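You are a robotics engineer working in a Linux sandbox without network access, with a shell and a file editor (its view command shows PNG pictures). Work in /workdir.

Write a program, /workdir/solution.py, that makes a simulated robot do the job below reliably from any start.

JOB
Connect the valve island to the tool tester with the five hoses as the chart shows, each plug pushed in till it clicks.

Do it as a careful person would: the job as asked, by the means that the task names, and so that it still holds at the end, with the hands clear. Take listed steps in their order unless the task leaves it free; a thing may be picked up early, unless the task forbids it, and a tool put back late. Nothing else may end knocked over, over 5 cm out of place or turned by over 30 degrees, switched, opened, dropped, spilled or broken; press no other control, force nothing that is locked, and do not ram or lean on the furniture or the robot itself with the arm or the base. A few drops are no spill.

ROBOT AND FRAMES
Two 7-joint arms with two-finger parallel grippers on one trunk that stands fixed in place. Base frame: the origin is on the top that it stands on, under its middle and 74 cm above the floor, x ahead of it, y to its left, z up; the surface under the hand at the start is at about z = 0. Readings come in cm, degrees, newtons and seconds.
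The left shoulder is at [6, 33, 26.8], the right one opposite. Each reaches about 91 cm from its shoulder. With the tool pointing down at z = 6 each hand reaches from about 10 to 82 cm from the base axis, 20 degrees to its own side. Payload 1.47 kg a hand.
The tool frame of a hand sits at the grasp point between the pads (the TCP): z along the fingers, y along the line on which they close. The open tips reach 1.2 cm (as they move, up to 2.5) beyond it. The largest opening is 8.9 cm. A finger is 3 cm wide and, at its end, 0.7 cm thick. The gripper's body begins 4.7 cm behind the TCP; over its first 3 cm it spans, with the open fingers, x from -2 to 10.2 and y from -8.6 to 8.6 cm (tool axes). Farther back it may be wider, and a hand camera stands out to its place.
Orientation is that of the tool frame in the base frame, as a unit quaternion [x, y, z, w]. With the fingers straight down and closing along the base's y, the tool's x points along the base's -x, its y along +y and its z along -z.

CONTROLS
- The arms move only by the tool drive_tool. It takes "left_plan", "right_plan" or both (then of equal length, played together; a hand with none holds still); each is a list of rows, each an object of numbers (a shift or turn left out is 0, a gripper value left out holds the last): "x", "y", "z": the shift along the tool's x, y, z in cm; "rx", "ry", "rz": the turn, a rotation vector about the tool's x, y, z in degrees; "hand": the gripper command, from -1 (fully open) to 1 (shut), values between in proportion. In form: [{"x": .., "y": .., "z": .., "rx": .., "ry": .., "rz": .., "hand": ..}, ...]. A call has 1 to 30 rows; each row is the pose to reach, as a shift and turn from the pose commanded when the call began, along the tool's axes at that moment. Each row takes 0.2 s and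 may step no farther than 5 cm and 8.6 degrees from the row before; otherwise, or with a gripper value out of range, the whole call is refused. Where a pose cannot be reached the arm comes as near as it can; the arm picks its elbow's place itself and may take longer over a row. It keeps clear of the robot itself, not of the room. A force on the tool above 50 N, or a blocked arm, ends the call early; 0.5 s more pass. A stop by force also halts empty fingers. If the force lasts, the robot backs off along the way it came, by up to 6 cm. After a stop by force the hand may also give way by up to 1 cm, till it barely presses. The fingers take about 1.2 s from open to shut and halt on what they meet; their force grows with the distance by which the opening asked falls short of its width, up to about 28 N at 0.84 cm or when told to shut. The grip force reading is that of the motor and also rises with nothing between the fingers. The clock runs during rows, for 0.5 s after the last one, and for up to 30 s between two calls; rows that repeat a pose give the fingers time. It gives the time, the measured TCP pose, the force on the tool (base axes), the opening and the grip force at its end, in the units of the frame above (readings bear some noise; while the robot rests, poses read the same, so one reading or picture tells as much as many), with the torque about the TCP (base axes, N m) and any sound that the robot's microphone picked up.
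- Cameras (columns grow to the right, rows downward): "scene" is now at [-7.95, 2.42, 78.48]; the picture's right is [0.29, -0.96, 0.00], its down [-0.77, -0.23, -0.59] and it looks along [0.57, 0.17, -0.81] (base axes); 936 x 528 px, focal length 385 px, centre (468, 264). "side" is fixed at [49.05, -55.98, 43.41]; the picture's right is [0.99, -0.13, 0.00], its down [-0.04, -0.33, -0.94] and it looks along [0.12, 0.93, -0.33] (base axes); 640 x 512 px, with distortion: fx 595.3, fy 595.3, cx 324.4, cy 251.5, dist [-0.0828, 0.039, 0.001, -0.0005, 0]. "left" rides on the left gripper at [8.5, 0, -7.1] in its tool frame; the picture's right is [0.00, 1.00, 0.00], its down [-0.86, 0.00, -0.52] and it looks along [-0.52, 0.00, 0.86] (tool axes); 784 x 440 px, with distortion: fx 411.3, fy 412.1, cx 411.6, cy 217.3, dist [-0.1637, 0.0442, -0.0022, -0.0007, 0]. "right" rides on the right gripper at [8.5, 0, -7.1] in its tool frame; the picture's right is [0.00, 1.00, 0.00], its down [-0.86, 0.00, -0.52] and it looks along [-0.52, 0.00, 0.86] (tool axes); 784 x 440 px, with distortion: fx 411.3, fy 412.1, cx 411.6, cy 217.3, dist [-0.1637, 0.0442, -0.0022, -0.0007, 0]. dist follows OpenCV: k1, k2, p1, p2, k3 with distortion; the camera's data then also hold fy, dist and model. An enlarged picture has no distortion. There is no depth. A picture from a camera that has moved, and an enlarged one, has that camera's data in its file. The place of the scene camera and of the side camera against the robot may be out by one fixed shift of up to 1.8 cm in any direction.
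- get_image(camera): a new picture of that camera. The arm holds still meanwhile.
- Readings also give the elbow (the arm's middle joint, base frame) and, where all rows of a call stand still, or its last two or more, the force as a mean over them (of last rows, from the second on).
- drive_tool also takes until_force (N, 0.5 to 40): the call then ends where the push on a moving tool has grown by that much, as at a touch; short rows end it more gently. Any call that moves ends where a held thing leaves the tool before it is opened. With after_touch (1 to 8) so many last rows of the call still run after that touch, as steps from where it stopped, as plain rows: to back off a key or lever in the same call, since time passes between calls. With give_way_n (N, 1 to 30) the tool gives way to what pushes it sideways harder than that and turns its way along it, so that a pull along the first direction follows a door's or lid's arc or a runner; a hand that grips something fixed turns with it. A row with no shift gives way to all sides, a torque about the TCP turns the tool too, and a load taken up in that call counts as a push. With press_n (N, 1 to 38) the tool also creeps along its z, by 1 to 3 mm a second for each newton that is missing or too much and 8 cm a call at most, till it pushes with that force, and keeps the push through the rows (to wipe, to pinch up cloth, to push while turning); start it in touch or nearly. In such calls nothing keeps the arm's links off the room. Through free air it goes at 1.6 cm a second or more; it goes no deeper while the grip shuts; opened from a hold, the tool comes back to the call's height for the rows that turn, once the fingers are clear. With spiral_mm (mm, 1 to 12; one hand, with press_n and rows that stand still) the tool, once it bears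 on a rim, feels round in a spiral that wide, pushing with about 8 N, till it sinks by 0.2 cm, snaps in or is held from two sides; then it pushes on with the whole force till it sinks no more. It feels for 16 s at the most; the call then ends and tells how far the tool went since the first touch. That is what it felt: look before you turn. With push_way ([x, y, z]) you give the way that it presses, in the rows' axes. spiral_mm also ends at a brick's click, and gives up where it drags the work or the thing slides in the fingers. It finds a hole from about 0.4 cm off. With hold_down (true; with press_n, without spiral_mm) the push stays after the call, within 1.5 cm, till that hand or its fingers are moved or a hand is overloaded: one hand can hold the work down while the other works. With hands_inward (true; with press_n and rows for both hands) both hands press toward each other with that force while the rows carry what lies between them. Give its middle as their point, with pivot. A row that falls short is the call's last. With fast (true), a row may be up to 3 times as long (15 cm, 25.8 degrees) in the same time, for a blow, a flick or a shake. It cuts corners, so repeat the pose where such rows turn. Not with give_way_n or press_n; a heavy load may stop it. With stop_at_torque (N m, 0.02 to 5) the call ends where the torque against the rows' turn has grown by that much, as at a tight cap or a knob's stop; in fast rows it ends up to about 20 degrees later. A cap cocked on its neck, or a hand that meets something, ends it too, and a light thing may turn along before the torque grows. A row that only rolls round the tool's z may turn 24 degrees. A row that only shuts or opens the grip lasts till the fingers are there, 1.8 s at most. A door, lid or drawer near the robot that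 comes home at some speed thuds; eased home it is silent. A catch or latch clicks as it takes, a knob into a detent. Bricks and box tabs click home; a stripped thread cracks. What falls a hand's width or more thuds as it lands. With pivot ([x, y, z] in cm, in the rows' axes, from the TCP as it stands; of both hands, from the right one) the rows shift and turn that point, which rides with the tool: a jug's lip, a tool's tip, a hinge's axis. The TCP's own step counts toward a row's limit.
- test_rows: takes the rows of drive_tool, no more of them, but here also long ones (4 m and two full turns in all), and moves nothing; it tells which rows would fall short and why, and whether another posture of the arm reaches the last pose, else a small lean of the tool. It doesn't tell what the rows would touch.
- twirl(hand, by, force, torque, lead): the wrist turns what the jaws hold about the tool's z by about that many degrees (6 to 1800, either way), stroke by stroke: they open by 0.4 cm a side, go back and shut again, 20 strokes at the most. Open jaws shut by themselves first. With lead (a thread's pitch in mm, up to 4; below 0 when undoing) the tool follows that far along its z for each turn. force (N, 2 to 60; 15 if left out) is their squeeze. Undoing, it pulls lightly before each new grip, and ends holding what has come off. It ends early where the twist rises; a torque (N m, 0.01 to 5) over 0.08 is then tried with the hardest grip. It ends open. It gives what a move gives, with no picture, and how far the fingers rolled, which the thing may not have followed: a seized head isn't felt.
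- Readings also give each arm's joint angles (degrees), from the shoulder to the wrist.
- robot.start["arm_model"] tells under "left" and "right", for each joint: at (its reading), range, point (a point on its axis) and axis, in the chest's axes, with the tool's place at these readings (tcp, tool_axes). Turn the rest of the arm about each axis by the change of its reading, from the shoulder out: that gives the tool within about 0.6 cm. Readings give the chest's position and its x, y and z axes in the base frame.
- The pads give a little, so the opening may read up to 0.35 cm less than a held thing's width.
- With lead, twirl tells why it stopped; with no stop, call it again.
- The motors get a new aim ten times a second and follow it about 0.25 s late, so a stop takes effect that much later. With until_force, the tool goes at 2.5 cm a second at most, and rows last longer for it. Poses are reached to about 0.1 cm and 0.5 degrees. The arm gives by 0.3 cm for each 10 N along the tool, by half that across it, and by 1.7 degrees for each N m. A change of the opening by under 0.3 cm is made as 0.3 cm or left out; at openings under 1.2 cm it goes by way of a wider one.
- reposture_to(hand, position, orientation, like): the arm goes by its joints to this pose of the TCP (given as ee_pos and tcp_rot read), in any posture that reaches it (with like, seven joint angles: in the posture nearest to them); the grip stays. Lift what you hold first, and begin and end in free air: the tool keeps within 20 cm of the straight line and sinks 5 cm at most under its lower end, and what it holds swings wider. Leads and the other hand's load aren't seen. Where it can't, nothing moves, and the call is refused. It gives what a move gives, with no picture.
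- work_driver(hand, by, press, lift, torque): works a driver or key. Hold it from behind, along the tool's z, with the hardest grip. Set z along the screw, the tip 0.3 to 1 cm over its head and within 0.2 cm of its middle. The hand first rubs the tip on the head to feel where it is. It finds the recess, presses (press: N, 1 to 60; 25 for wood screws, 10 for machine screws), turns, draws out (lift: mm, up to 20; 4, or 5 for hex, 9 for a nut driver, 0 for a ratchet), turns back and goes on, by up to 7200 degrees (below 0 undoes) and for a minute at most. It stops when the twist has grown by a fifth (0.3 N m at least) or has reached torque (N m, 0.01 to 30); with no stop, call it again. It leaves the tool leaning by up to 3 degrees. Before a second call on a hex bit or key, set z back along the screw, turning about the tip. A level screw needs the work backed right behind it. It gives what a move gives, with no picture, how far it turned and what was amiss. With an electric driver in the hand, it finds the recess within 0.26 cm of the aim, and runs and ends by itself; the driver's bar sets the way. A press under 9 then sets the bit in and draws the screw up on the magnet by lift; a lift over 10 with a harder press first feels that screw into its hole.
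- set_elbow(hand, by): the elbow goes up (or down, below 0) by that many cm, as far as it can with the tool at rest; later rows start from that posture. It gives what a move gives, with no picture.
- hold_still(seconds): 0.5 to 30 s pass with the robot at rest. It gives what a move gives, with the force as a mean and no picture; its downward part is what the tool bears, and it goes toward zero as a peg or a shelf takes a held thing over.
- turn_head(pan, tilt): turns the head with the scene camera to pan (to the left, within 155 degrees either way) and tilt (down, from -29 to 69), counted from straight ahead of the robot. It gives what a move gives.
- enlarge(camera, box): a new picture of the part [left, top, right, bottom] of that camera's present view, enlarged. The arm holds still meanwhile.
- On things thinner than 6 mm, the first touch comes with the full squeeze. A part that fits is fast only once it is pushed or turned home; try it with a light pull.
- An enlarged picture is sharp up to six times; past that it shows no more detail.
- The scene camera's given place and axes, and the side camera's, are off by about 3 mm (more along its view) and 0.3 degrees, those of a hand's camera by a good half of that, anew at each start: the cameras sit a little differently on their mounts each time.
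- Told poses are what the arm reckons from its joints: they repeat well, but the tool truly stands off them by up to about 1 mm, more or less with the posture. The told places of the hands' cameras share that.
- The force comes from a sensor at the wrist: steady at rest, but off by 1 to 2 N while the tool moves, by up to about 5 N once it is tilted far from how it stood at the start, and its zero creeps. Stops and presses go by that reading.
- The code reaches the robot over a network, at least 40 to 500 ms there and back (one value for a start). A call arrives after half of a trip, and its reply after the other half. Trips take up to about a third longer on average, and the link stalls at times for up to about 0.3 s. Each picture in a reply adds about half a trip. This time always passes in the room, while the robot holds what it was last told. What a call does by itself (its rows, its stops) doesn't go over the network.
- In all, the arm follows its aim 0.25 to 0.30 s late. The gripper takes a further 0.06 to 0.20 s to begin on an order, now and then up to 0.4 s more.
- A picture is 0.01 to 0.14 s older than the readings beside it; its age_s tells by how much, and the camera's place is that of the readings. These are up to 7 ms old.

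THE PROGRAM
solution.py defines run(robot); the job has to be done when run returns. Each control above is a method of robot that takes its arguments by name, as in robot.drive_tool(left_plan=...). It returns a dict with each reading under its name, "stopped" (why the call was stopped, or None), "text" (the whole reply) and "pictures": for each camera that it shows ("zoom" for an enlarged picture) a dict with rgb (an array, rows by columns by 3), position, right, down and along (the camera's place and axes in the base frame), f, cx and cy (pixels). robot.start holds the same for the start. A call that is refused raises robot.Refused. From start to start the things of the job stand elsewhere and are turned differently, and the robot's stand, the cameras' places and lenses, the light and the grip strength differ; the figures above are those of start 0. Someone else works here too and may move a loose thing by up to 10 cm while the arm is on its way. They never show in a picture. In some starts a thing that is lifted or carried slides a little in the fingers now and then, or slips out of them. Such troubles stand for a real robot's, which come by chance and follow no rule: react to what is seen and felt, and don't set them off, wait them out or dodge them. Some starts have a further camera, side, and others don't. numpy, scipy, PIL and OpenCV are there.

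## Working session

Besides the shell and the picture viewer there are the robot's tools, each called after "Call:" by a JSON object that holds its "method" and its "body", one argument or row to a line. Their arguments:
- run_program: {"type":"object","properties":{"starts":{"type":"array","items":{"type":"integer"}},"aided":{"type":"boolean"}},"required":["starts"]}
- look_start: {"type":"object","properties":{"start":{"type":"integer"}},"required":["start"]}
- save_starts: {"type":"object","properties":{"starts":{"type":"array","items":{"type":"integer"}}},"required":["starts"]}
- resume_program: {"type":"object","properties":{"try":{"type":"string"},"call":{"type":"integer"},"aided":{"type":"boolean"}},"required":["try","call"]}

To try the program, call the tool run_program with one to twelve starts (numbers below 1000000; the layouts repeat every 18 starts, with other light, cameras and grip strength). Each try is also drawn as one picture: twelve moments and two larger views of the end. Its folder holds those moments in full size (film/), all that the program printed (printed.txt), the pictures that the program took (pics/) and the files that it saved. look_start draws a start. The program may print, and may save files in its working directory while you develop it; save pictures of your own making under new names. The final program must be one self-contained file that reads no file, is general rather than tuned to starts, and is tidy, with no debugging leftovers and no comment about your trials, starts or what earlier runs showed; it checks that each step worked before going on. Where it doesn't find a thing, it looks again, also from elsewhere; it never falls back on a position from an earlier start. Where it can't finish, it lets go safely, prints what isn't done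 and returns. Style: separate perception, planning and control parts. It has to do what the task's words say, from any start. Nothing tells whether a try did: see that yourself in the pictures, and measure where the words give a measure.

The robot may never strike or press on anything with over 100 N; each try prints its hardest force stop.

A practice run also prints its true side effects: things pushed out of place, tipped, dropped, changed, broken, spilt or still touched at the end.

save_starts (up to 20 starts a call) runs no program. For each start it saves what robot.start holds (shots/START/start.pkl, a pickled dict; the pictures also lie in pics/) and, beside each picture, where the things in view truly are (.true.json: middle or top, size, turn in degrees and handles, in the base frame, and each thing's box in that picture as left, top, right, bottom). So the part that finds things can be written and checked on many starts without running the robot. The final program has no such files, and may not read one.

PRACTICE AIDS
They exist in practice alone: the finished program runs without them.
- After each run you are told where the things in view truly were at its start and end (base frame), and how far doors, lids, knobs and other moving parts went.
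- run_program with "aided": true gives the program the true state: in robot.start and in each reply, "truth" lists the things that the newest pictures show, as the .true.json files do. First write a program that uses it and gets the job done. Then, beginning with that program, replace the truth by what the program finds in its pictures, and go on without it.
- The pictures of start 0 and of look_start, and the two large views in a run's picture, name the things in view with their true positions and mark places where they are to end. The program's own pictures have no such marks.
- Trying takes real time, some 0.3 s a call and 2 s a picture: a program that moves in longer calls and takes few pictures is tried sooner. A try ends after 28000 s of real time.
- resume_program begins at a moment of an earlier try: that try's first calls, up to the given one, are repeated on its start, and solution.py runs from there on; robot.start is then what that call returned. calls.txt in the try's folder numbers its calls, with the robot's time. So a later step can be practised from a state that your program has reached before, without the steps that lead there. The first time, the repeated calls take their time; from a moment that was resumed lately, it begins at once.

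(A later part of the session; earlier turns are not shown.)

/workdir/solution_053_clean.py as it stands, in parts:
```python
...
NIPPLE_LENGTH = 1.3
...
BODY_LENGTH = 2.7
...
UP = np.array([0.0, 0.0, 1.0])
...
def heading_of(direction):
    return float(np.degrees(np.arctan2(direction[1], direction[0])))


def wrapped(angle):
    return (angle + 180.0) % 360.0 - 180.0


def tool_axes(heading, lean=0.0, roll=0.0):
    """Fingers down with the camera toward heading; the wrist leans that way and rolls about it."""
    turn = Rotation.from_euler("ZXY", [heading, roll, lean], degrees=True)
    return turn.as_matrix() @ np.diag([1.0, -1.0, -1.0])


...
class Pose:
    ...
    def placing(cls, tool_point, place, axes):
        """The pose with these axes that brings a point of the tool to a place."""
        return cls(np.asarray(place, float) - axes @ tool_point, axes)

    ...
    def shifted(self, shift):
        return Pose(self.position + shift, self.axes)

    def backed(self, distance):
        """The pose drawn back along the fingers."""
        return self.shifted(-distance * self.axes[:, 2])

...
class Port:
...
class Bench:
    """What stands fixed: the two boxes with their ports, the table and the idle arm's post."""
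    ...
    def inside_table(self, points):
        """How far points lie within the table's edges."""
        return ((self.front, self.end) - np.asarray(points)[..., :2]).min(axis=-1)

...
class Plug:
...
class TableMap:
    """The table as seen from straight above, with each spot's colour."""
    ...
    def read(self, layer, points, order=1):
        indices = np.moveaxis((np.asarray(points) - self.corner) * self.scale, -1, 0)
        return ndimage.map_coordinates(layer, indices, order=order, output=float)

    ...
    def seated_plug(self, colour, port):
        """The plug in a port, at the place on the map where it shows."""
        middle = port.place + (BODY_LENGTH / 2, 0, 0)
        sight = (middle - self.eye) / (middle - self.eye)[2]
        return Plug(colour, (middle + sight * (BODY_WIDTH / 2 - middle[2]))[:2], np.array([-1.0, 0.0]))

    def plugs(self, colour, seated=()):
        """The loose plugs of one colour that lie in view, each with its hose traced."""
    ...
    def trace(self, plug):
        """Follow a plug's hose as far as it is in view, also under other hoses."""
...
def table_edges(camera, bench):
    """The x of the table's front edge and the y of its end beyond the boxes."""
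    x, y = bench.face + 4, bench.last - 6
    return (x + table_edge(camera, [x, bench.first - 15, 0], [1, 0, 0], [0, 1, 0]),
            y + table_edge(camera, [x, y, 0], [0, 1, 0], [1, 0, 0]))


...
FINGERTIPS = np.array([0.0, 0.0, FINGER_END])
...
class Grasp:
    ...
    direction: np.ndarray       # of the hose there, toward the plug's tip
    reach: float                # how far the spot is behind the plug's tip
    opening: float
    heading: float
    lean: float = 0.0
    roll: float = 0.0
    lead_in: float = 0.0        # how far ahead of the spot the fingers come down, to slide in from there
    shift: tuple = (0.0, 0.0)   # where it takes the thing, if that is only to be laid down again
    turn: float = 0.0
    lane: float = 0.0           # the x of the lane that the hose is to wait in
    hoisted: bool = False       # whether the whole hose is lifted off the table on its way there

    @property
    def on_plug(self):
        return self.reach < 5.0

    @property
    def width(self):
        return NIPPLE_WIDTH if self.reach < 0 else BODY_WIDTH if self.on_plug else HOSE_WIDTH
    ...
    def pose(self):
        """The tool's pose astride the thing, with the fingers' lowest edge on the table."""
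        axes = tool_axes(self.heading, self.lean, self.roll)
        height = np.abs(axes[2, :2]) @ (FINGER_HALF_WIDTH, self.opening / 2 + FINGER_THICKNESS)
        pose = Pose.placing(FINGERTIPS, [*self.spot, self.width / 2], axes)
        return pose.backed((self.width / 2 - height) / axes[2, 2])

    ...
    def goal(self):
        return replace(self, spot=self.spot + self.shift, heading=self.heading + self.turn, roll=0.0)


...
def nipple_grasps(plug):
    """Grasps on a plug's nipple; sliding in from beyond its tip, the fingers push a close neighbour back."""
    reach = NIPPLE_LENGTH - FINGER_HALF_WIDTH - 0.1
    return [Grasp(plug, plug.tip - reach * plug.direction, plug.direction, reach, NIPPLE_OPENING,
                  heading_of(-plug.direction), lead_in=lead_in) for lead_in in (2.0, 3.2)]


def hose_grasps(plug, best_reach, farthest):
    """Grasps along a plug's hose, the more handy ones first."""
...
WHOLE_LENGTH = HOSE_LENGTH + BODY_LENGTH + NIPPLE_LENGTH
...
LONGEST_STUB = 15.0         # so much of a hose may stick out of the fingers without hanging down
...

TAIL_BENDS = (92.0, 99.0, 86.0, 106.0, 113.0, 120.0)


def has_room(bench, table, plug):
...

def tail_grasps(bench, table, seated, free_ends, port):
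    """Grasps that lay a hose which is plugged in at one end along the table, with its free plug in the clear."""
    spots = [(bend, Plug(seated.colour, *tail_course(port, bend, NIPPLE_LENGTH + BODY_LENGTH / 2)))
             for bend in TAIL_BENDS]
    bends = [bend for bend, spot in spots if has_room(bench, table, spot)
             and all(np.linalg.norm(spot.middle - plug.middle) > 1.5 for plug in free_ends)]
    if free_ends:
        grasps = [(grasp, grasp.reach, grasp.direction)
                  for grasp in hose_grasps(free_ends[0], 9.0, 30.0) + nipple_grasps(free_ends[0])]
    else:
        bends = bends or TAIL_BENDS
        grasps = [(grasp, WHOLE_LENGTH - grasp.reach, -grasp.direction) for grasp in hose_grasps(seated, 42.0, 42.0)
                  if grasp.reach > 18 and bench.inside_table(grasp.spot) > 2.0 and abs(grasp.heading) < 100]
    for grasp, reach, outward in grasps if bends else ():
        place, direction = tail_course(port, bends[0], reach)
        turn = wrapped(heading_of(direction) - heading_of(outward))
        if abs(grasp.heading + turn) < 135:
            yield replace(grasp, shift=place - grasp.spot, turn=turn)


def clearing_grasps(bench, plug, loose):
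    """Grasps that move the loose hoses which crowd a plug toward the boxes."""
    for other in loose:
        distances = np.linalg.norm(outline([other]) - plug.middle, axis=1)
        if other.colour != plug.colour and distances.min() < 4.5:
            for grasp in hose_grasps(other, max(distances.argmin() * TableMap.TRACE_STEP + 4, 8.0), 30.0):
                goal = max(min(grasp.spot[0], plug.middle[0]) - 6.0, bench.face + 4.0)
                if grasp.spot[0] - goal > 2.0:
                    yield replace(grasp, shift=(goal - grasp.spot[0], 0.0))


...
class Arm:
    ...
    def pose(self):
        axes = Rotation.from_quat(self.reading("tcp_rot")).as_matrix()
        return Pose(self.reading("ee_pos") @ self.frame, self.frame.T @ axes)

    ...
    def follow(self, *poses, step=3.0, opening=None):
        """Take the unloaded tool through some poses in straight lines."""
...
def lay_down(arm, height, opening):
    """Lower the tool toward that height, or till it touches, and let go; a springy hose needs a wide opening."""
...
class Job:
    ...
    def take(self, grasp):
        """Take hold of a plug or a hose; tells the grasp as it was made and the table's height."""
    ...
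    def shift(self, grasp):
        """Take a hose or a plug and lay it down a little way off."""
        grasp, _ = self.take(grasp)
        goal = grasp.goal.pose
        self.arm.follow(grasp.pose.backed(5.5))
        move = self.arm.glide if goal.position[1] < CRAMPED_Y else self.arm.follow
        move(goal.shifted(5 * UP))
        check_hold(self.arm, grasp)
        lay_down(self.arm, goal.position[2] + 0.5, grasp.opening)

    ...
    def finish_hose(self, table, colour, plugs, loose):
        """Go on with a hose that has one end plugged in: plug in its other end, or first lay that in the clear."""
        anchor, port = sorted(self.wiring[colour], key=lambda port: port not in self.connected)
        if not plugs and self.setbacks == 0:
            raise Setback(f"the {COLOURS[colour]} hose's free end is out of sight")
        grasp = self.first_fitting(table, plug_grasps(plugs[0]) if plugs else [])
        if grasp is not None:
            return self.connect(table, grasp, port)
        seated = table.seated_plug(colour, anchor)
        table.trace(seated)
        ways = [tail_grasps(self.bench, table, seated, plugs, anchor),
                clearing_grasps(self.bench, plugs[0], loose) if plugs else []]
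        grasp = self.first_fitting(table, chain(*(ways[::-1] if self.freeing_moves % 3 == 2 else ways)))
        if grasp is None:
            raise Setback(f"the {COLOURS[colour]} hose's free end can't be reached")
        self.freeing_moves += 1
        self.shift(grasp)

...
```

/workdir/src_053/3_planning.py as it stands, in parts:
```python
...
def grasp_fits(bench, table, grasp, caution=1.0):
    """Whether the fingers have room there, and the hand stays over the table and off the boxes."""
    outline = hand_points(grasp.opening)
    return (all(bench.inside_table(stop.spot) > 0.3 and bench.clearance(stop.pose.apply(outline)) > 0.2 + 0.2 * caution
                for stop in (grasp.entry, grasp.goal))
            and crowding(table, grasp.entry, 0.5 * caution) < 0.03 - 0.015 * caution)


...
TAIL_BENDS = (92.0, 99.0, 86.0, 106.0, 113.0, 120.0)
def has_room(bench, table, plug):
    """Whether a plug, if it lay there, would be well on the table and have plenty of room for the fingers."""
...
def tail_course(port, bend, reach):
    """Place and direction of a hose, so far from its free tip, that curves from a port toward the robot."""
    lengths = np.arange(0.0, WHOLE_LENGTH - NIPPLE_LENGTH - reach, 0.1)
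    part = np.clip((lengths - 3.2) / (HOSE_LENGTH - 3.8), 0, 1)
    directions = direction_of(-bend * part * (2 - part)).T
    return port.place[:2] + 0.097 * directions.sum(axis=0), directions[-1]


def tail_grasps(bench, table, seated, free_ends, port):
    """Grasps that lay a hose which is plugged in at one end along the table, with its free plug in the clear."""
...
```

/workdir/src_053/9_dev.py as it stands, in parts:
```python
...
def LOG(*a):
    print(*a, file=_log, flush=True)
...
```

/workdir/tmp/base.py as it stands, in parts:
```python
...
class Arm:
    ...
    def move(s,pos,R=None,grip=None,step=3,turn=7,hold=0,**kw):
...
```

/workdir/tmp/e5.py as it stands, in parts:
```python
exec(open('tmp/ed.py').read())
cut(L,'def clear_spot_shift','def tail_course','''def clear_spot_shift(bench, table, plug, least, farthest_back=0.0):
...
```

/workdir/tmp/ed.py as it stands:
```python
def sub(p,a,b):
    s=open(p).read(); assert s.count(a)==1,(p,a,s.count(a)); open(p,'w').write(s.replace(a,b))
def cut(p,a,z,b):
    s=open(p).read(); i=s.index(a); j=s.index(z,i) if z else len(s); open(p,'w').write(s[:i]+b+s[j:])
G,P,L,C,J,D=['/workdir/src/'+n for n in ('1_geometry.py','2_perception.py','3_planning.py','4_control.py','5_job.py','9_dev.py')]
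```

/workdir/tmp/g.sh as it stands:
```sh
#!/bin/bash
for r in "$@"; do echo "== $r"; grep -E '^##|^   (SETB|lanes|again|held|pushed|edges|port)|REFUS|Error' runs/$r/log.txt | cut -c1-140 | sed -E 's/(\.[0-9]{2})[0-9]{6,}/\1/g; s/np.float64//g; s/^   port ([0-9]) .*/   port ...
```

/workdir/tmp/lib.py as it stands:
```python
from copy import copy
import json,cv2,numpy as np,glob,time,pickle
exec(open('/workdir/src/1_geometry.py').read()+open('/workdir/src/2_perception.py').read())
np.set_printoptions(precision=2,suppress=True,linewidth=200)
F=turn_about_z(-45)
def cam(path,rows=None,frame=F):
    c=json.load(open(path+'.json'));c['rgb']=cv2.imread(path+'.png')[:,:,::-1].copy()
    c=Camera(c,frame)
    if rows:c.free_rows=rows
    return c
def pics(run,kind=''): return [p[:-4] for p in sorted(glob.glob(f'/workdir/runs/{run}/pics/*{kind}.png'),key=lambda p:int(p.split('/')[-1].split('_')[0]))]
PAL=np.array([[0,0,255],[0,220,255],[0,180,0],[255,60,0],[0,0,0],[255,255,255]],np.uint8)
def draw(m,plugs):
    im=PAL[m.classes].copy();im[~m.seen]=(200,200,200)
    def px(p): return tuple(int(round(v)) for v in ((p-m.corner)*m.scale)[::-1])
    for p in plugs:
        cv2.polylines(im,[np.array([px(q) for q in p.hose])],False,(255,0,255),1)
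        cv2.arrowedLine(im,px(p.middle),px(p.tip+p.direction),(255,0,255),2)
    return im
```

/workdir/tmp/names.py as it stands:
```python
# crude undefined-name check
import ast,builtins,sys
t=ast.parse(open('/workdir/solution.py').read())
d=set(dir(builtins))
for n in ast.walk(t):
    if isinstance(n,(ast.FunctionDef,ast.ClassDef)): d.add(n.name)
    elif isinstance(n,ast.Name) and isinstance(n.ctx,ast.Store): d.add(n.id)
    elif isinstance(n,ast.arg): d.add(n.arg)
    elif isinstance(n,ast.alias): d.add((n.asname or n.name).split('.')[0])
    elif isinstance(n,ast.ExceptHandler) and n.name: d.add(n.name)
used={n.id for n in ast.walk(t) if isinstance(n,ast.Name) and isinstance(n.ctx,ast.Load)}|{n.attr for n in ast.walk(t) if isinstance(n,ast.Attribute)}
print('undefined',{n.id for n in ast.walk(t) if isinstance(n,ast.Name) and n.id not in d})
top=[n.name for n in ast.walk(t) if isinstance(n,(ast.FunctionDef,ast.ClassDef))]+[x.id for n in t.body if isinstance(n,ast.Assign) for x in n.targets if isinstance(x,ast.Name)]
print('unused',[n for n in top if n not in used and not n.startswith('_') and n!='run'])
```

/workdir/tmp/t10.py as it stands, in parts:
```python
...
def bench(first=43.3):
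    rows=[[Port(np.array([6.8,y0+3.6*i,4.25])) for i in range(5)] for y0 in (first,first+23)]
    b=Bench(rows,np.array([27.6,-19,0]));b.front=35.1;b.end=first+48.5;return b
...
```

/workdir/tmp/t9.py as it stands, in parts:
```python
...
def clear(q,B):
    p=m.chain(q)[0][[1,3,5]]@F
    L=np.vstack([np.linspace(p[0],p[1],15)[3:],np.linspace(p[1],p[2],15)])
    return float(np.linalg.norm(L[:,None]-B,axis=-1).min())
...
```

```bash
cd /workdir && python3 - <<'E'
import glob,re
# all tail shifts in the dev logs: shift with nonzero turn
for f in sorted(glob.glob('runs/03[3-5]*/log.txt')+glob.glob('runs/05[0-2]*/log.txt')):
    L=open(f).read().split('\n')
    for i,l in enumerate(L):
        if l.startswith('## shift') and not l.endswith(' 0.0'):
            tk=L[i+1]; col=tk.split()[2]
            prev=next((x for x in L[i::-1] if x.startswith('   plugs '+col)),'')
            # next survey
            j=next((k for k in range(i,len(L)) if 'look<survey' in L[k]),None)
            nxt=next((x for x in L[j:] if x.startswith('   plugs '+col)),'') if j else ''
            sb=[x for x in L[i:j] if 'SETBACK' in x]
            print(f[5:20],l[9:40],tk[8:],'|',prev[9+len(col):60],'->',nxt[9+len(col):60],'SB' if sb else '')
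E
```

```text
033_start113/lo [2.71 1.44] 11.75736356507798 blue [26.84 42.76] r9.9 h84   |  [([26.26, 35.58], -94, 105, 0.0)] ->  [([30.38, 37.2], -84, 105, 0.0)] 
033_start113/lo [2.41 1.29] 19.23452024742994 yellow [25.16 55.86] r13.0 h73   |  [([22.66, 45.77], -103, 105, 0.0)] ->  [([28.58, 46.99], -86, 105, 0.0)] 
033_start115/lo [10.04  1.68] 26.69950274348431 blue [17.35 47.39] r10.7 h64   |  [([13.05, 40.65], -125, 105, 0.0)] ->  [([27.65, 41.24], -90, 105, 0.0)] 
033_start129/lo [5.66 2.01] 8.80024003427036 red [24.1  48.56] r9.1 h87   |  [([23.56, 42.18], -95, 105, 0.0)] ->  [([30.46, 44.29], -85, 105, 0.0)] 
033_start132/lo [12.04 -3.05] 47.31479338134431 green [13.89 55.81] r27.5 h61   |  [] ->  [([31.25, 34.75], -67, 105, 0.0)] 
033_start152/lo [7.28 3.8 ] 21.734482167352496 blue [20.24 42.62] r13.1 h71   |  [([17.56, 32.58], -104, 105, 0.0)] ->  [([28.83, 36.15], -86, 105, 0.0)] 
034_start132/lo [6.01 3.87] 26.832142684721163 green [21.37 41.96] r16.2 h69   |  [([16.18, 29.39], -113, 105, 0.0)] ->  [([30.71, 33.74], -85, 105, 0.0)] 
035_start101/lo [3.91 1.29] 9.050082924490312 red [25.59 49.35] r9.1 h87   |  [([24.98, 42.98], -96, 105, 0.0)] ->  [([30.08, 44.61], -86, 105, 0.0)] 
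035_start105/lo [3.54 0.94] 1.4083076337681177 black [24.09 45.23] r9.1 h88   |  [([23.51, 38.86], -96, 105, 0.0)] ->  [([27.63, 39.82], -92, 105, 0.0)] 
035_start105/lo [9.47 4.29] 13.158312400032344 blue [18.15 38.3 ] r9.1 h77   |  [([16.33, 32.17], -107, 105, 0.0)] ->  [([27.68, 36.41], -91, 105, 0.0)] 
035_start110/lo [-5.57 -0.84] -14.8392680372703 red [28.13 44.31] r9.1 h91   |  [([28.29, 37.91], -88, 105, 0.0)] ->  [([21.19, 37.24], -103, 105, 0.0)] 
035_start110/lo [2.27 2.86] 12.443850674826706 green [24.81 44.15] r21.9 h97   |  [([20.72, 25.52], -103, 105, 0.0)] ->  [([22.5, 28.54], -106, 105, 0.0)] 
035_start110/lo [0.32 0.26] 19.84301985855447 green [27.48 44.54] r19.5 h86   |  [([22.5, 28.54], -106, 105, 0.0)] ->  [([31.52, 28.14], -78, 105, 0.0)] 
050_start331989 [4.5  1.53] 3.038589780112545 blue [23.11 45.68] r13.8 h91   |  [([21.19, 34.68], -104, 105, 0.0)] ->  [([27.57, 36.33], -94, 105, 0.0)] 
050_start407347 [5.02 1.97] 8.300649602364643 red [24.73 53.55] r9.1 h87   |  [([24.19, 47.18], -95, 105, 0.0)] ->  [([30.34, 49.24], -86, 105, 0.0)] 
050_start653229 [5.27 3.64] 1.397419389551544 red [22.33 46.92] r9.8 h89   |  [([21.71, 39.75], -97, 105, 0.0)] ->  [([27.56, 43.59], -92, 105, 0.0)] 
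051_start305262 [5.82 1.73] 16.049930488107577 black [23.71 45.28] r9.1 h80   |  [([22.09, 39.09], -106, 105, 0.0)] ->  [([30.09, 40.76], -86, 105, 0.0)] 
051_start610417 [5.62 1.69] 10.050311451366895 red [24.12 48.88] r9.1 h85   |  [([23.45, 42.51], -96, 105, 0.0)] ->  [([30.33, 44.32], -85, 105, 0.0)] 
051_start669496 [3.97 1.4 ] 10.550501898161087 red [25.66 49.11] r9.0 h85   |  [([24.82, 42.77], -99, 105, 0.0)] ->  [([30.3, 44.44], -85, 105, 0.0)] 
051_start986752 [5.55 2.41] 7.050235268006105 red [24.2  48.13] r9.0 h88   |  [([23.86, 41.74], -93, 105, 0.0)] ->  [([30.36, 44.31], -85, 105, 0.0)] 
051_start986752 [7.39 3.29] 6.485125080052967 blue [20.23 43.12] r13.0 h86   |  [([17.78, 33.04], -108, 105, 0.0)] ->  [([28.08, 36.21], -92, 105, 0.0)] 
```

```bash
cd /workdir && grep -h -E "edges|fine|mount" runs/051_start305262/log.txt runs/033_start109/log.txt 2>/dev/null; cat > tmp/t70.py <<'E'
exec(open('/workdir/tmp/lib.py').read())
exec(open('/workdir/src/3_planning.py').read())
R='/workdir/runs/053_start574111/pics/'
A=np.array([36.2,25.1,4.2])@F; V=np.array([52.45,41.3,4.2])@F
print(A,V)
face=A[0]-1.35
rows=[[Port(np.array([face,y0+3.6*i,4.2])) for i in range(5)] for y0 in (A[1],V[1])]
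b=Bench(rows,np.array([27.6,-19,0]))
c=cam(R+'446_left',rows=270);b.front,b.end=table_edges(c,b);print(b.face,b.first,b.front,b.end)
for n in (446,465,470,487,492):
    c=cam(R+f'{n}_left',rows=270)
    t=TableMap(c,b,(b.face-6,c.position[1]-46),(42,96),10)
    s=t.seated_plug(2,b.ports[5]);pl=t.plugs(2,[s]);t.trace(s)
    print(n,[(p.middle,heading_of(p.direction)) for p in pl],s.hose[::10].round(1).tolist())
    print([(bend,tail_course(b.ports[5],bend,2.65)[0],has_room(b,t,Plug(2,*tail_course(b.ports[5],bend,2.65)))) for bend in TAIL_BENDS])
    for g in tail_grasps(b,t,s,pl,b.ports[5]):
        if grasp_fits(b,t,g):
            print('  ',g.spot,g.reach,g.heading,g.shift,g.turn,g.spot+g.shift);break
E
python3 tmp/t70.py
```

```text
## mount [ 0.12 -0.02 -0.36]
   fine [ 6.75 66.31  4.2   6.68 80.74  4.2 ]
   fine [ 6.77 43.31  4.24  6.79 57.73  4.24]
   edges (np.float64(35.1900499018682), np.float64(91.73749881697051))
[ 7.85 43.35  4.2 ] [ 7.88 66.29  4.2 ]
6.498885271170675 43.34564568673537 34.89888527117068 91.29126073623883
446 [(array([20.45, 29.7 ]), -103.0)] [[8.6, 67.8], [12.4, 66.7], [15.7, 64.5], [18.0, 61.3], [19.8, 57.7], [21.6, 54.1], [23.4, 50.5], [24.1, 46.6], [23.6, 42.6], [22.6, 38.8], [21.6, 34.9]]
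[(92.0, array([27.11, 32.72]), np.False_), (99.0, array([23.91, 32.  ]), np.False_), (86.0, array([29.81, 33.59]), np.True_), (106.0, array([20.69, 31.61]), np.False_), (113.0, array([17.48, 31.55]), np.False_), (120.0, array([14.31, 31.81]), np.True_)]
   [24.06 45.26] 18.650000000000006 87.24969949599299 [3.73 3.69] 17.67909851498098 [27.79 48.95]
465 [] [[8.6, 67.8], [12.5, 67.2], [16.4, 66.3], [20.1, 64.8], [23.9, 63.5], [27.8, 62.8], [31.8, 62.2]]
[(92.0, array([27.11, 32.72]), np.False_), (99.0, array([23.91, 32.  ]), np.False_), (86.0, array([29.81, 33.59]), np.True_), (106.0, array([20.69, 31.61]), np.False_), (113.0, array([17.48, 31.55]), np.True_), (120.0, array([14.31, 31.81]), np.True_)]
   [32.54 61.93] 29.85 -18.500037894073607 [ -5.44 -10.66] -52.73484079248331 [27.09 51.27]
470 [] [[8.6, 67.3], [12.6, 66.7], [16.4, 65.8], [20.2, 64.4], [24.0, 63.1], [27.9, 62.4], [31.9, 61.9]]
[(92.0, array([27.11, 32.72]), np.False_), (99.0, array([23.91, 32.  ]), np.False_), (86.0, array([29.81, 33.59]), np.True_), (106.0, array([20.69, 31.61]), np.False_), (113.0, array([17.48, 31.55]), np.True_), (120.0, array([14.31, 31.81]), np.True_)]
   [32.65 61.73] 29.85 -14.500190470015697 [ -5.55 -10.46] -56.73468821654123 [27.09 51.27]
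487 [] [[8.6, 67.8], [12.5, 67.0], [16.2, 65.7], [19.8, 63.8], [23.4, 62.1], [27.2, 60.8], [31.0, 59.7], [34.6, 57.9]]
[(92.0, array([27.11, 32.72]), np.False_), (99.0, array([23.91, 32.  ]), np.False_), (86.0, array([29.81, 33.59]), np.True_), (106.0, array([20.69, 31.61]), np.False_), (113.0, array([17.48, 31.55]), np.True_), (120.0, array([14.31, 31.81]), np.True_)]
   [32.45 59.01] 30.650000000000002 -26.750623655381474 [-5.12 -8.48] -45.77454995572964 [27.33 50.54]
492 [] [[8.6, 67.3], [12.5, 66.5], [16.3, 65.3], [19.9, 63.6], [23.5, 61.8], [27.3, 60.6], [31.2, 59.6]]
[(92.0, array([27.11, 32.72]), np.False_), (99.0, array([23.91, 32.  ]), np.False_), (86.0, array([29.81, 33.59]), np.True_), (106.0, array([20.69, 31.61]), np.False_), (113.0, array([17.48, 31.55]), np.True_), (120.0, array([14.31, 31.81]), np.True_)]
   [32.64 58.94] 30.650000000000002 -26.25042376169292 [-5.31 -8.41] -46.274749849418185 [27.33 50.54]
```

```bash
cd /workdir && cat mk.sh && cat tmp/h.sh && python3 - <<'E'
exec(open('tmp/ed.py').read())
cut(L,'def tail_grasps(','def clearing_grasps(','''def tail_grasps(bench, table, seated, free_ends, port, attempt):
    """Grasps that lay a hose which is plugged in at one end along the table, with its free plug in the clear."""
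    spots = [(bend, Plug(seated.colour, *tail_course(port, bend, NIPPLE_LENGTH + BODY_LENGTH / 2)))
             for bend in TAIL_BENDS]
    bends = [bend for bend, spot in spots if has_room(bench, table, spot)
             and all(np.linalg.norm(spot.middle - plug.middle) > 1.5 for plug in free_ends)]
    if free_ends:
        grasps = [(grasp, grasp.reach, grasp.direction)
                  for grasp in hose_grasps(free_ends[0], 9.0, 30.0) + nipple_grasps(free_ends[0])]
    else:
        bends = [bend for bend in bends if bend > 90] or TAIL_BENDS
        grasps = [(grasp, WHOLE_LENGTH - grasp.reach, -grasp.direction) for grasp in hose_grasps(seated, 42.0, 42.0)
                  if grasp.reach > 18 and bench.inside_table(grasp.spot) > 2.0 and abs(grasp.heading) < 100]
    for grasp, reach, outward in grasps if bends else ():
        # A long stub springs outward when it is let go, so it is laid well away from the table's edge.
        hoisted = reach > LONGEST_STUB
        bend = sorted(bends, key=lambda bend: abs(bend - 107))[attempt % len(bends)] if hoisted else bends[0]
        place, direction = tail_course(port, bend + SPRING_BACK * hoisted, reach)
        turn = wrapped(heading_of(direction) - heading_of(outward))
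        if abs(grasp.heading + turn) < 135:
            yield replace(grasp, shift=place - grasp.spot, turn=turn, hoisted=hoisted)


def swinging_path(grasp, port):
    """The fingers' way that lifts the long stub of a tail off the table and swings it round its port."""
    stub = WHOLE_LENGTH - grasp.reach if grasp.plug.direction[0] == -1.0 else grasp.reach
    path = []
    for stop in (grasp, grasp.goal):
        span = stop.spot - port.place[:2]
        slope = min((stub - 11.0) / np.linalg.norm(span), 0.45)
        place = port.place + np.r_[span * np.sqrt(1 - 1.6 * slope ** 2), slope * np.linalg.norm(span)]
        path.append(Pose.placing(FINGERTIPS, place, tool_axes(stop.heading)))
    return path


''')
sub(L,"TAIL_BENDS = (92.0, 99.0, 86.0, 106.0, 113.0, 120.0)\n","TAIL_BENDS = (92.0, 99.0, 86.0, 106.0, 113.0, 120.0)\nSPRING_BACK = 9.0           # how much of its bend a tail loses that is let go far from its plug\n")
E
grep -n "hoisted" src/*.py
```

```text
#!/bin/bash
cd /workdir
if [ "$1" = clean ]; then cat src/[1-5]_*.py > solution.py; else cat src/[1-5]_*.py src/9_dev.py $1 > solution.py; fi
python3 -m py_compile solution.py
#!/bin/bash
# brief: everything but the plain connects
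for r in "$@"; do tmp/g.sh $r | grep -v "^port.* pu True [0-9.]* \[[^]]*\] *$\|mount\|edges\|gaps\|lanes\|^ *$" | sed -E 's/ ht [-0-9.None]+//g; s/ ag \[[^]]*\] dh [-0-9.]+//; s/([0-9]\.[0-9])[0-9]/\1/g; s/^ *## //; s/REFUSED.*/REF/; s/^ *[0-9]+ REF/REF/; s/ +$//' | awk '/^shift/{s=$0;next}{print $0 (s?" "s:""); s=""}' | cut -c1-130 | uniq -c | sed -E 's/^ +1 //; s/^ +//' | tr '\n' ';' | sed 's/take //g; s/SETBACK/!!/g; s/  */ /g'; echo; done
src/3_planning.py:57:    hoisted: bool = False       # whether the whole hose is lifted off the table on its way there
src/3_planning.py:279:    return grasp.reach if grasp.plug.is_far_end and not grasp.hoisted else WHOLE_LENGTH - grasp.reach
src/3_planning.py:293:    return dy < -2.0 or (grasp.hoisted and abs(dx) > 2.5)
src/3_planning.py:315:    return [replace(grasp, lane=lane, hoisted=True)
src/3_planning.py:331:    side = np.sign(-direction_of(grasp.heading) @ grasp.direction if grasp.hoisted else grasp.heading)
src/3_planning.py:454:        hoisted = reach > LONGEST_STUB
src/3_planning.py:455:        bend = sorted(bends, key=lambda bend: abs(bend - 107))[attempt % len(bends)] if hoisted else bends[0]
src/3_planning.py:456:        place, direction = tail_course(port, bend + SPRING_BACK * hoisted, reach)
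src/3_planning.py:459:            yield replace(grasp, shift=place - grasp.spot, turn=turn, hoisted=hoisted)
src/5_job.py:204:        path = hoisting_path(self.bench, grasp, self.connected) if grasp.hoisted else drawing_path(self.bench, grasp)
src/9_dev.py:55:_pre(Job, 'take', lambda j, g: LOG('## take', COLOURS[g.plug.colour], g.spot, 'r%.1f h%.0f' % (g.reach, g.heading), 'roll%.0f' % g.roll if g.roll else '', 'HOIST' if g.hoisted else ''))
```

```bash
cd /workdir && python3 - <<'E'
exec(open('tmp/ed.py').read())
cut(L,'def tail_grasps(','def clearing_grasps(','''def swinging_path(grasp, port, stub):
    """The fingers' way that lifts a tail till that long a stub clears the table, and swings it round its port."""
    path = []
    for stop in (grasp, grasp.goal):
        span = stop.spot - port.place[:2]
        slope = min((stub - 11.0) / np.linalg.norm(span), 0.45)
        place = port.place + np.r_[span * np.sqrt(1 - 1.6 * slope ** 2), slope * np.linalg.norm(span)]
        path.append(Pose.placing(FINGERTIPS, place, tool_axes(stop.heading)))
    return path


def tail_grasps(bench, table, seated, free_ends, port, attempt):
    """Grasps that lay a hose which is plugged in at one end along the table, with its free plug in the clear."""
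    spots = [(bend, Plug(seated.colour, *tail_course(port, bend, NIPPLE_LENGTH + BODY_LENGTH / 2)))
             for bend in TAIL_BENDS]
    bends = [bend for bend, spot in spots if has_room(bench, table, spot)
             and all(np.linalg.norm(spot.middle - plug.middle) > 1.5 for plug in free_ends)]
    if free_ends:
        grasps = [(grasp, grasp.reach, grasp.direction)
                  for grasp in hose_grasps(free_ends[0], 9.0, 30.0) + nipple_grasps(free_ends[0])]
    else:
        bends = [bend for bend in bends if bend > 90] or TAIL_BENDS
        grasps = [(grasp, WHOLE_LENGTH - grasp.reach, -grasp.direction) for grasp in hose_grasps(seated, 42.0, 42.0)
                  if grasp.reach > 18 and bench.inside_table(grasp.spot) > 2.0 and abs(grasp.heading) < 100]
    for grasp, stub, outward in grasps if bends else ():
        bend = bends[0]
        if stub > LONGEST_STUB:
            # It springs outward when it is let go, so it is laid well away from the table's edge.
            bend = sorted(bends, key=lambda bend: abs(bend - 107))[attempt % len(bends)] + SPRING_BACK
        place, direction = tail_course(port, bend, stub)
        grasp = replace(grasp, shift=place - grasp.spot, turn=wrapped(heading_of(direction) - heading_of(outward)))
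        if abs(grasp.goal.heading) < 135:
            yield replace(grasp, via=swinging_path(grasp, port, stub)) if stub > LONGEST_STUB else grasp


''')
sub(L,"    turn: float = 0.0\n","    turn: float = 0.0\n    via: tuple = ()             # the poses that it passes on the way there\n")
sub(J,"move(goal.shifted(5 * UP))","move(*grasp.via, goal.shifted(5 * UP))")
sub(J,"tail_grasps(self.bench, table, seated, plugs, anchor),","tail_grasps(self.bench, table, seated, plugs, anchor, self.freeing_moves),")
open('tmp/x6.py','w').write('''
_flung=set()
_fh=Job.finish_hose
def _fling(self,table,colour,plugs,loose):
    if colour not in _flung and plugs and len(_flung)<4:
        anchor=next(p for p in self.wiring[colour] if p in self.connected)
        for g in hose_grasps(plugs[0],9.0,22.0):
            if grasp_fits(self.bench,table,g):
                place,d=tail_course(anchor,(45,58,35,52)[len(_flung)],g.reach)
                g=replace(g,shift=place-g.spot,turn=wrapped(heading_of(d)-heading_of(g.direction)))
                if abs(g.goal.heading)<165:
                    _flung.add(colour);LOG('## FLING');return self.shift(g)
    return _fh(self,table,colour,plugs,loose)
Job.finish_hose=_fling
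''')
E
./mk.sh tmp/x6.py && python3 tmp/names.py; sed -i 's/tail_grasps(b,t,s,pl,b.ports\[5\])/tail_grasps(b,t,s,pl,b.ports[5],0)/; s/g.spot+g.shift);break/g.spot+g.shift,[p.position for p in g.via]);break/' tmp/t70.py; python3 tmp/t70.py | grep '^  '
```

```text
undefined set()
unused []
   [24.06 45.26] 18.650000000000006 87.24969949599299 [-5.1  0.2] -19.856502479532054 [18.96 45.46] [array([22.92, 46.62, 14.35]), array([17.92, 47.19, 14.35])]
   [32.54 61.93] 29.85 -18.500037894073607 [-11.49 -13.86] -82.55409233569321 [21.04 48.07] [array([29.25, 62.48, 16.85]), array([18.64, 51.08, 16.85])]
   [32.65 61.73] 29.85 -14.500190470015697 [-11.6  -13.66] -86.55393975975112 [21.04 48.07] [array([29.39, 62.3 , 16.85]), array([18.64, 51.08, 16.85])]
   [32.45 59.01] 30.650000000000002 -26.750623655381474 [-11.57 -11.7 ] -76.13392495572964 [20.88 47.31] [array([29.82, 59.75, 16.05]), array([18.98, 49.82, 16.05])]
   [32.64 58.94] 30.650000000000002 -26.25042376169292 [-11.76 -11.63] -76.63412484941819 [20.88 47.31] [array([30.03, 59.68, 16.05]), array([18.98, 49.82, 16.05])]
```

Call:
{"method": "run_program", "body": {
  "starts": [574111,203258,652723,468288]
}}

```text
start 574111: the program ran to its end; ended at 755 s after 608 calls; force stops 0; side effects: none; picture: runs/054_start574111/film.png
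truly, at the start (base frame, cm): blue hose middle [57.1, 19.2, 0.7]; blue hose plug middle [37.1, 8.2, 0.7], turned -60.0 degrees; blue hose plug middle [78.1, 28.4, 0.7], turned -47.0 degrees; green hose middle [43.7, 27.7, 0.6]; green hose plug middle [29.0, 10.2, 0.7], turned 136.0 degrees; green hose plug middle [57.2, 46.2, 0.8], turned 130.0 degrees; red hose middle [66.7, 23.4, 0.4]; red hose plug middle [51.3, 6.6, 0.7], turned 137.0 degrees; red hose plug middle [82.3, 40.1, 0.7], turned 135.0 degrees; yellow hose middle [52.5, 38.0, 0.4]; yellow hose plug middle [35.3, 22.9, 0.7], turned -49.0 degrees; yellow hose plug middle [68.9, 53.8, 0.7], turned -42.0 degrees; black hose middle [62.2, 28.0, 0.4]; black hose plug middle [50.5, 8.7, 0.7], turned 158.0 degrees; black hose plug middle [77.0, 45.3, 0.7], turned 138.0 degrees; air line chart middle [33.6, 53.9, 16.8], turned 56.0 degrees
truly, at the end (base frame, cm): blue hose middle [52.4, 26.8, 2.5]; blue hose plug middle [36.2, 25.1, 4.1], turned 58.0 degrees; blue hose plug middle [55.0, 43.9, 4.2], turned 53.0 degrees; green hose middle [52.9, 25.8, 2.5]; green hose plug middle [38.7, 27.6, 4.1], turned 53.0 degrees; green hose plug middle [52.4, 41.3, 4.1], turned 65.0 degrees; red hose middle [58.3, 32.9, 2.3]; red hose plug middle [41.3, 30.2, 4.2], turned -120.0 degrees; red hose plug middle [60.1, 49.0, 4.2], turned -132.0 degrees; yellow hose middle [60.8, 35.5, 2.2]; yellow hose plug middle [43.8, 32.7, 4.2], turned -128.0 degrees; yellow hose plug middle [62.6, 51.5, 4.2], turned -133.0 degrees; black hose middle [59.4, 31.8, 2.7]; black hose plug middle [46.4, 35.2, 4.1], turned 58.0 degrees; black hose plug middle [57.5, 46.4, 4.1], turned 62.0 degrees; air line chart middle [33.6, 53.9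, 16.8], turned 56.0 degrees
All five hoses are connected as the chart shows.

start 203258: the program ran to its end; ended at 831 s after 644 calls; force stops 0; side effects: none; picture: runs/054_start203258/film.png
truly, at the start (base frame, cm): blue hose middle [40.0, 24.6, 0.4]; blue hose plug middle [24.0, 8.3, 0.7], turned 135.0 degrees; blue hose plug middle [56.1, 40.8, 0.7], turned 135.0 degrees; green hose middle [42.2, 20.0, 0.4]; green hose plug middle [26.8, 3.1, 0.7], turned -43.0 degrees; green hose plug middle [57.7, 36.7, 0.7], turned 137.0 degrees; red hose middle [63.8, 17.6, 0.4]; red hose plug middle [47.7, 1.5, 0.7], turned 135.0 degrees; red hose plug middle [80.1, 33.7, 0.7], turned 135.0 degrees; yellow hose middle [51.6, 16.2, 0.6]; yellow hose plug middle [35.2, 0.4, 0.7], turned 132.0 degrees; yellow hose plug middle [66.1, 33.5, 0.7], turned 134.0 degrees; black hose middle [57.5, 20.5, 0.5]; black hose plug middle [43.2, 2.7, 0.7], turned -40.0 degrees; black hose plug middle [73.6, 36.7, 0.7], turned -49.0 degrees; air line chart middle [31.6, 49.0, 16.8], turned 45.0 degrees
truly, at the end (base frame, cm): blue hose middle [49.0, 23.2, 3.3]; blue hose plug middle [32.7, 21.5, 4.1], turned 60.0 degrees; blue hose plug middle [51.5, 40.3, 4.2], turned 53.0 degrees; green hose middle [49.2, 22.2, 2.3]; green hose plug middle [35.2, 24.1, 4.1], turned 53.0 degrees; green hose plug middle [48.9, 37.7, 4.2], turned 47.0 degrees; red hose middle [53.9, 28.4, 2.3]; red hose plug middle [37.8, 26.6, 4.1], turned 58.0 degrees; red hose plug middle [56.5, 45.4, 4.1], turned 64.0 degrees; yellow hose middle [57.4, 31.8, 2.8]; yellow hose plug middle [40.3, 29.2, 4.2], turned -132.0 degrees; yellow hose plug middle [59.1, 48.0, 4.2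], turned -132.0 degrees; black hose middle [55.8, 28.2, 2.8]; black hose plug middle [42.8, 31.7, 4.1], turned 52.0 degrees; black hose plug middle [54.0, 42.9, 4.1], turned 59.0 degrees; air line chart middle [31.6, 49.0, 16.8], turned 45.0 degrees
All five hoses are connected as the chart shows.

start 652723: the program ran to its end; ended at 738 s after 507 calls; force stops 0; side effects: none; picture: runs/054_start652723/film.png
truly, at the start (base frame, cm): blue hose middle [57.1, 26.9, 0.4]; blue hose plug middle [41.2, 10.4, 0.7], turned -47.0 degrees; blue hose plug middle [72.9, 43.4, 0.7], turned 135.0 degrees; green hose middle [52.8, 33.1, 0.4]; green hose plug middle [36.8, 17.1, 0.7], turned 140.0 degrees; green hose plug middle [69.6, 48.4, 0.7], turned -43.0 degrees; red hose middle [64.8, 22.2, 0.4]; red hose plug middle [49.2, 5.5, 0.7], turned 137.0 degrees; red hose plug middle [80.5, 38.8, 0.7], turned 137.0 degrees; yellow hose middle [56.1, 36.0, 0.7]; yellow hose plug middle [45.2, 15.9, 0.8], turned -35.0 degrees; yellow hose plug middle [68.4, 55.3, 0.7], turned -35.0 degrees; black hose middle [59.9, 24.6, 0.4]; black hose plug middle [44.4, 7.9, 0.7], turned -43.0 degrees; black hose plug middle [75.6, 41.3, 0.7], turned 137.0 degrees; air line chart middle [30.2, 54.0, 16.8], turned 65.0 degrees
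truly, at the end (base frame, cm): blue hose middle [56.7, 31.2, 2.6]; blue hose plug middle [39.7, 28.6, 4.2], turned -124.0 degrees; blue hose plug middle [58.5, 47.4, 4.2], turned -131.0 degrees; green hose middle [57.9, 30.7, 3.0]; green hose plug middle [42.3, 31.1, 4.2], turned -133.0 degrees; green hose plug middle [56.0, 44.9, 4.2], turned -136.0 degrees; red hose middle [61.7, 36.4, 2.1]; red hose plug middle [44.8, 33.7, 4.2], turned 18.0 degrees; red hose plug middle [63.6, 52.5, 4.2], turned -133.0 degrees; yellow hose middle [64.4, 38.8, 3.0]; yellow hose plug middle [47.4, 36.2, 4.2], turned 36.0 degrees; yellow hose plug middle [66.2, 55.0, 4.2], turned -133.0 degrees; black hose middle [64.4, 37.1, 2.2]; black hose plug middle [49.9, 38.8, 4.2], turned 35.0 degrees; black hose plug middle [61.1, 50.0, 4.2], turned -132.0 degrees; air line chart middle [30.2, 54.0, 16.8], turned 65.0 degrees
All five hoses are connected as the chart shows.

start 468288: the program ran to its end; ended at 718 s after 580 calls; force stops 0; side effects: none; picture: runs/054_start468288/film.png
truly, at the start (base frame, cm): blue hose middle [48.4, 36.0, 0.4]; blue hose plug middle [32.3, 19.8, 0.7], turned 134.0 degrees; blue hose plug middle [65.0, 51.7, 0.7], turned 130.0 degrees; green hose middle [46.1, 23.0, 0.4]; green hose plug middle [33.9, 3.7, 0.7], turned 148.0 degrees; green hose plug middle [60.5, 40.8, 0.7], turned 135.0 degrees; red hose middle [64.4, 19.7, 0.4]; red hose plug middle [47.7, 4.1, 0.7], turned 133.0 degrees; red hose plug middle [81.3, 35.1, 0.7], turned 133.0 degrees; yellow hose middle [55.3, 23.1, 0.5]; yellow hose plug middle [42.5, 4.1, 0.7], turned 143.0 degrees; yellow hose plug middle [66.7, 42.8, 0.7], turned 151.0 degrees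; black hose middle [60.4, 28.0, 0.4]; black hose plug middle [41.9, 14.6, 0.7], turned -55.0 degrees; black hose plug middle [77.8, 42.6, 0.7], turned -47.0 degrees; air line chart middle [30.6, 54.4, 16.8], turned 62.0 degrees
truly, at the end (base frame, cm): blue hose middle [52.6, 26.8, 3.4]; blue hose plug middle [36.2, 25.0, 4.1], turned 56.0 degrees; blue hose plug middle [55.0, 43.8, 4.1], turned 62.0 degrees; green hose middle [52.9, 25.7, 2.7]; green hose plug middle [38.7, 27.6, 4.1], turned 54.0 degrees; green hose plug middle [52.4, 41.3, 4.2], turned 54.0 degrees; red hose middle [58.2, 32.9, 2.0]; red hose plug middle [41.3, 30.2, 4.2], turned -130.0 degrees; red hose plug middle [60.1, 49.0, 4.2], turned -131.0 degrees; yellow hose middle [60.1, 34.5, 2.5]; yellow hose plug middle [43.9, 32.7, 4.1], turned -159.0 degrees; yellow hose plug middle [62.6, 51.5, 4.2], turned 50.0 degrees; black hose middle [61.0, 33.5, 2.4]; black hose plug middle [46.4, 35.2, 4.2], turned -127.0 degrees; black hose plug middle [57.5, 46.4, 4.2], turned -100.0 degrees; air line chart middle [30.6, 54.4, 16.8], turned 62.0 degrees
All five hoses are connected as the chart shows.
```

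```bash
cd /workdir && cat > tmp/fl.py <<'E'
import glob,sys,re
for f in sorted(glob.glob(f'/workdir/runs/{sys.argv[1]}*/log.txt')):
    L=open(f).read().split('\n');print(f[14:30])
    for i,l in enumerate(L):
        if l.startswith('## FLING'):
            col=L[i+2].split()[2];out=[];sv=False
            for x in L[i+3:]:
                if x.startswith('   port'):break
                if 'look<survey' in x: sv=True;n=x.split()[0]
                if x.startswith('   plugs '+col) and sv: out.append(f'@{n}'+re.sub(r', \d+, [\d.]+\)','',x[9+len(col):]));sv=False
                if x.startswith('## take'):out.append(x[8:].strip())
                if x.startswith('## shift'):out.append(x[3:x.index(']')+1])
                if 'SETBACK' in x and 'out of sight' not in x:out.append('!!'+x[10:])
            print('  ',col,re.sub(' +',' ',' ; '.join(out)))
E
python3 tmp/fl.py 054
```

```text
054_start203258/
   red !! the red hose doesn't lie as it did ; @162 [([28.37, 37.57], -88]
   green @246 [] ; @249 [] ; shift [-7.41 -9.14] ; green [32.49 53.02] r30.7 h-29 ; @265 [([23.2, 24.94], -94] ; blue [11.05 32.67] r12.2 h98 ; @283 [([23.23, 25.25], -95]
   yellow !! the yellow hose doesn't lie as it did ; @463 [([27.4, 42.35], -90]
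   black !! the black hose doesn't lie as it did ; @529 [([26.55, 34.97], -95]
054_start468288/
   red !! the red hose doesn't lie as it did ; @213 [([28.68, 43.66], -89]
   yellow !! the yellow hose doesn't lie as it did ; @303 [([27.91, 46.41], -89]
   black !! the black hose doesn't lie as it did ; @392 [([27.91, 39.62], -90]
   green !! the green hose doesn't lie as it did ; @459 [([24.44, 31.67], -100]
054_start574111/
   yellow !! the yellow hose doesn't lie as it did ; @282 [([17.17, 47.25], -122]
   red !! the red hose doesn't lie as it did ; @354 [([29.24, 43.46], -90]
   blue !! the blue hose doesn't lie as it did ; @424 [([28.32, 35.24], -90]
   green !! the green hose doesn't lie as it did ; @496 [([16.82, 29.42], -113] ; shift [6.47 3.74] ; green [21.31 40.55] r14.6 h67 ; @512 [([29.66, 32.65], -88]
054_start652723/
   red !! the red hose doesn't lie as it did ; @188 [([29.99, 48.73], -85]
   black !! the black hose doesn't lie as it did ; @256 [([28.84, 44.8], -89]
   blue !! the blue hose doesn't lie as it did ; @325 [([26.14, 40.45], -95]
   yellow !! the yellow hose doesn't lie as it did ; @397 [([26.41, 51.67], -95]
```

```bash
cd /workdir && cat > tmp/x6.py <<'E'

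_flung=set()
_fh=Job.finish_hose
def _fling(self,table,colour,plugs,loose):
    if colour not in _flung and plugs and len(_flung)<4:
        anchor=next(p for p in self.wiring[colour] if p in self.connected)
        for g in hose_grasps(plugs[0],9.0,22.0):
            if grasp_fits(self.bench,table,g):
                place,d=tail_course(anchor,(50,60,40,55)[len(_flung)],g.reach)
                g2=replace(g,shift=place-g.spot,turn=wrapped(heading_of(d)-heading_of(g.direction)))
                if abs(g2.goal.heading)<165:
                    _flung.add(colour);LOG('## FLING');LOG('')
                    g,_=self.take(g)
                    self.arm.follow(g.pose.backed(5.5));self.arm.follow(g2.goal.pose.shifted(5*UP))
                    return lay_down(self.arm,g2.goal.pose.position[2]+0.5,g.opening)
    return _fh(self,table,colour,plugs,loose)
Job.finish_hose=_fling
E
./mk.sh tmp/x6.py
```

```text
(no output)
```

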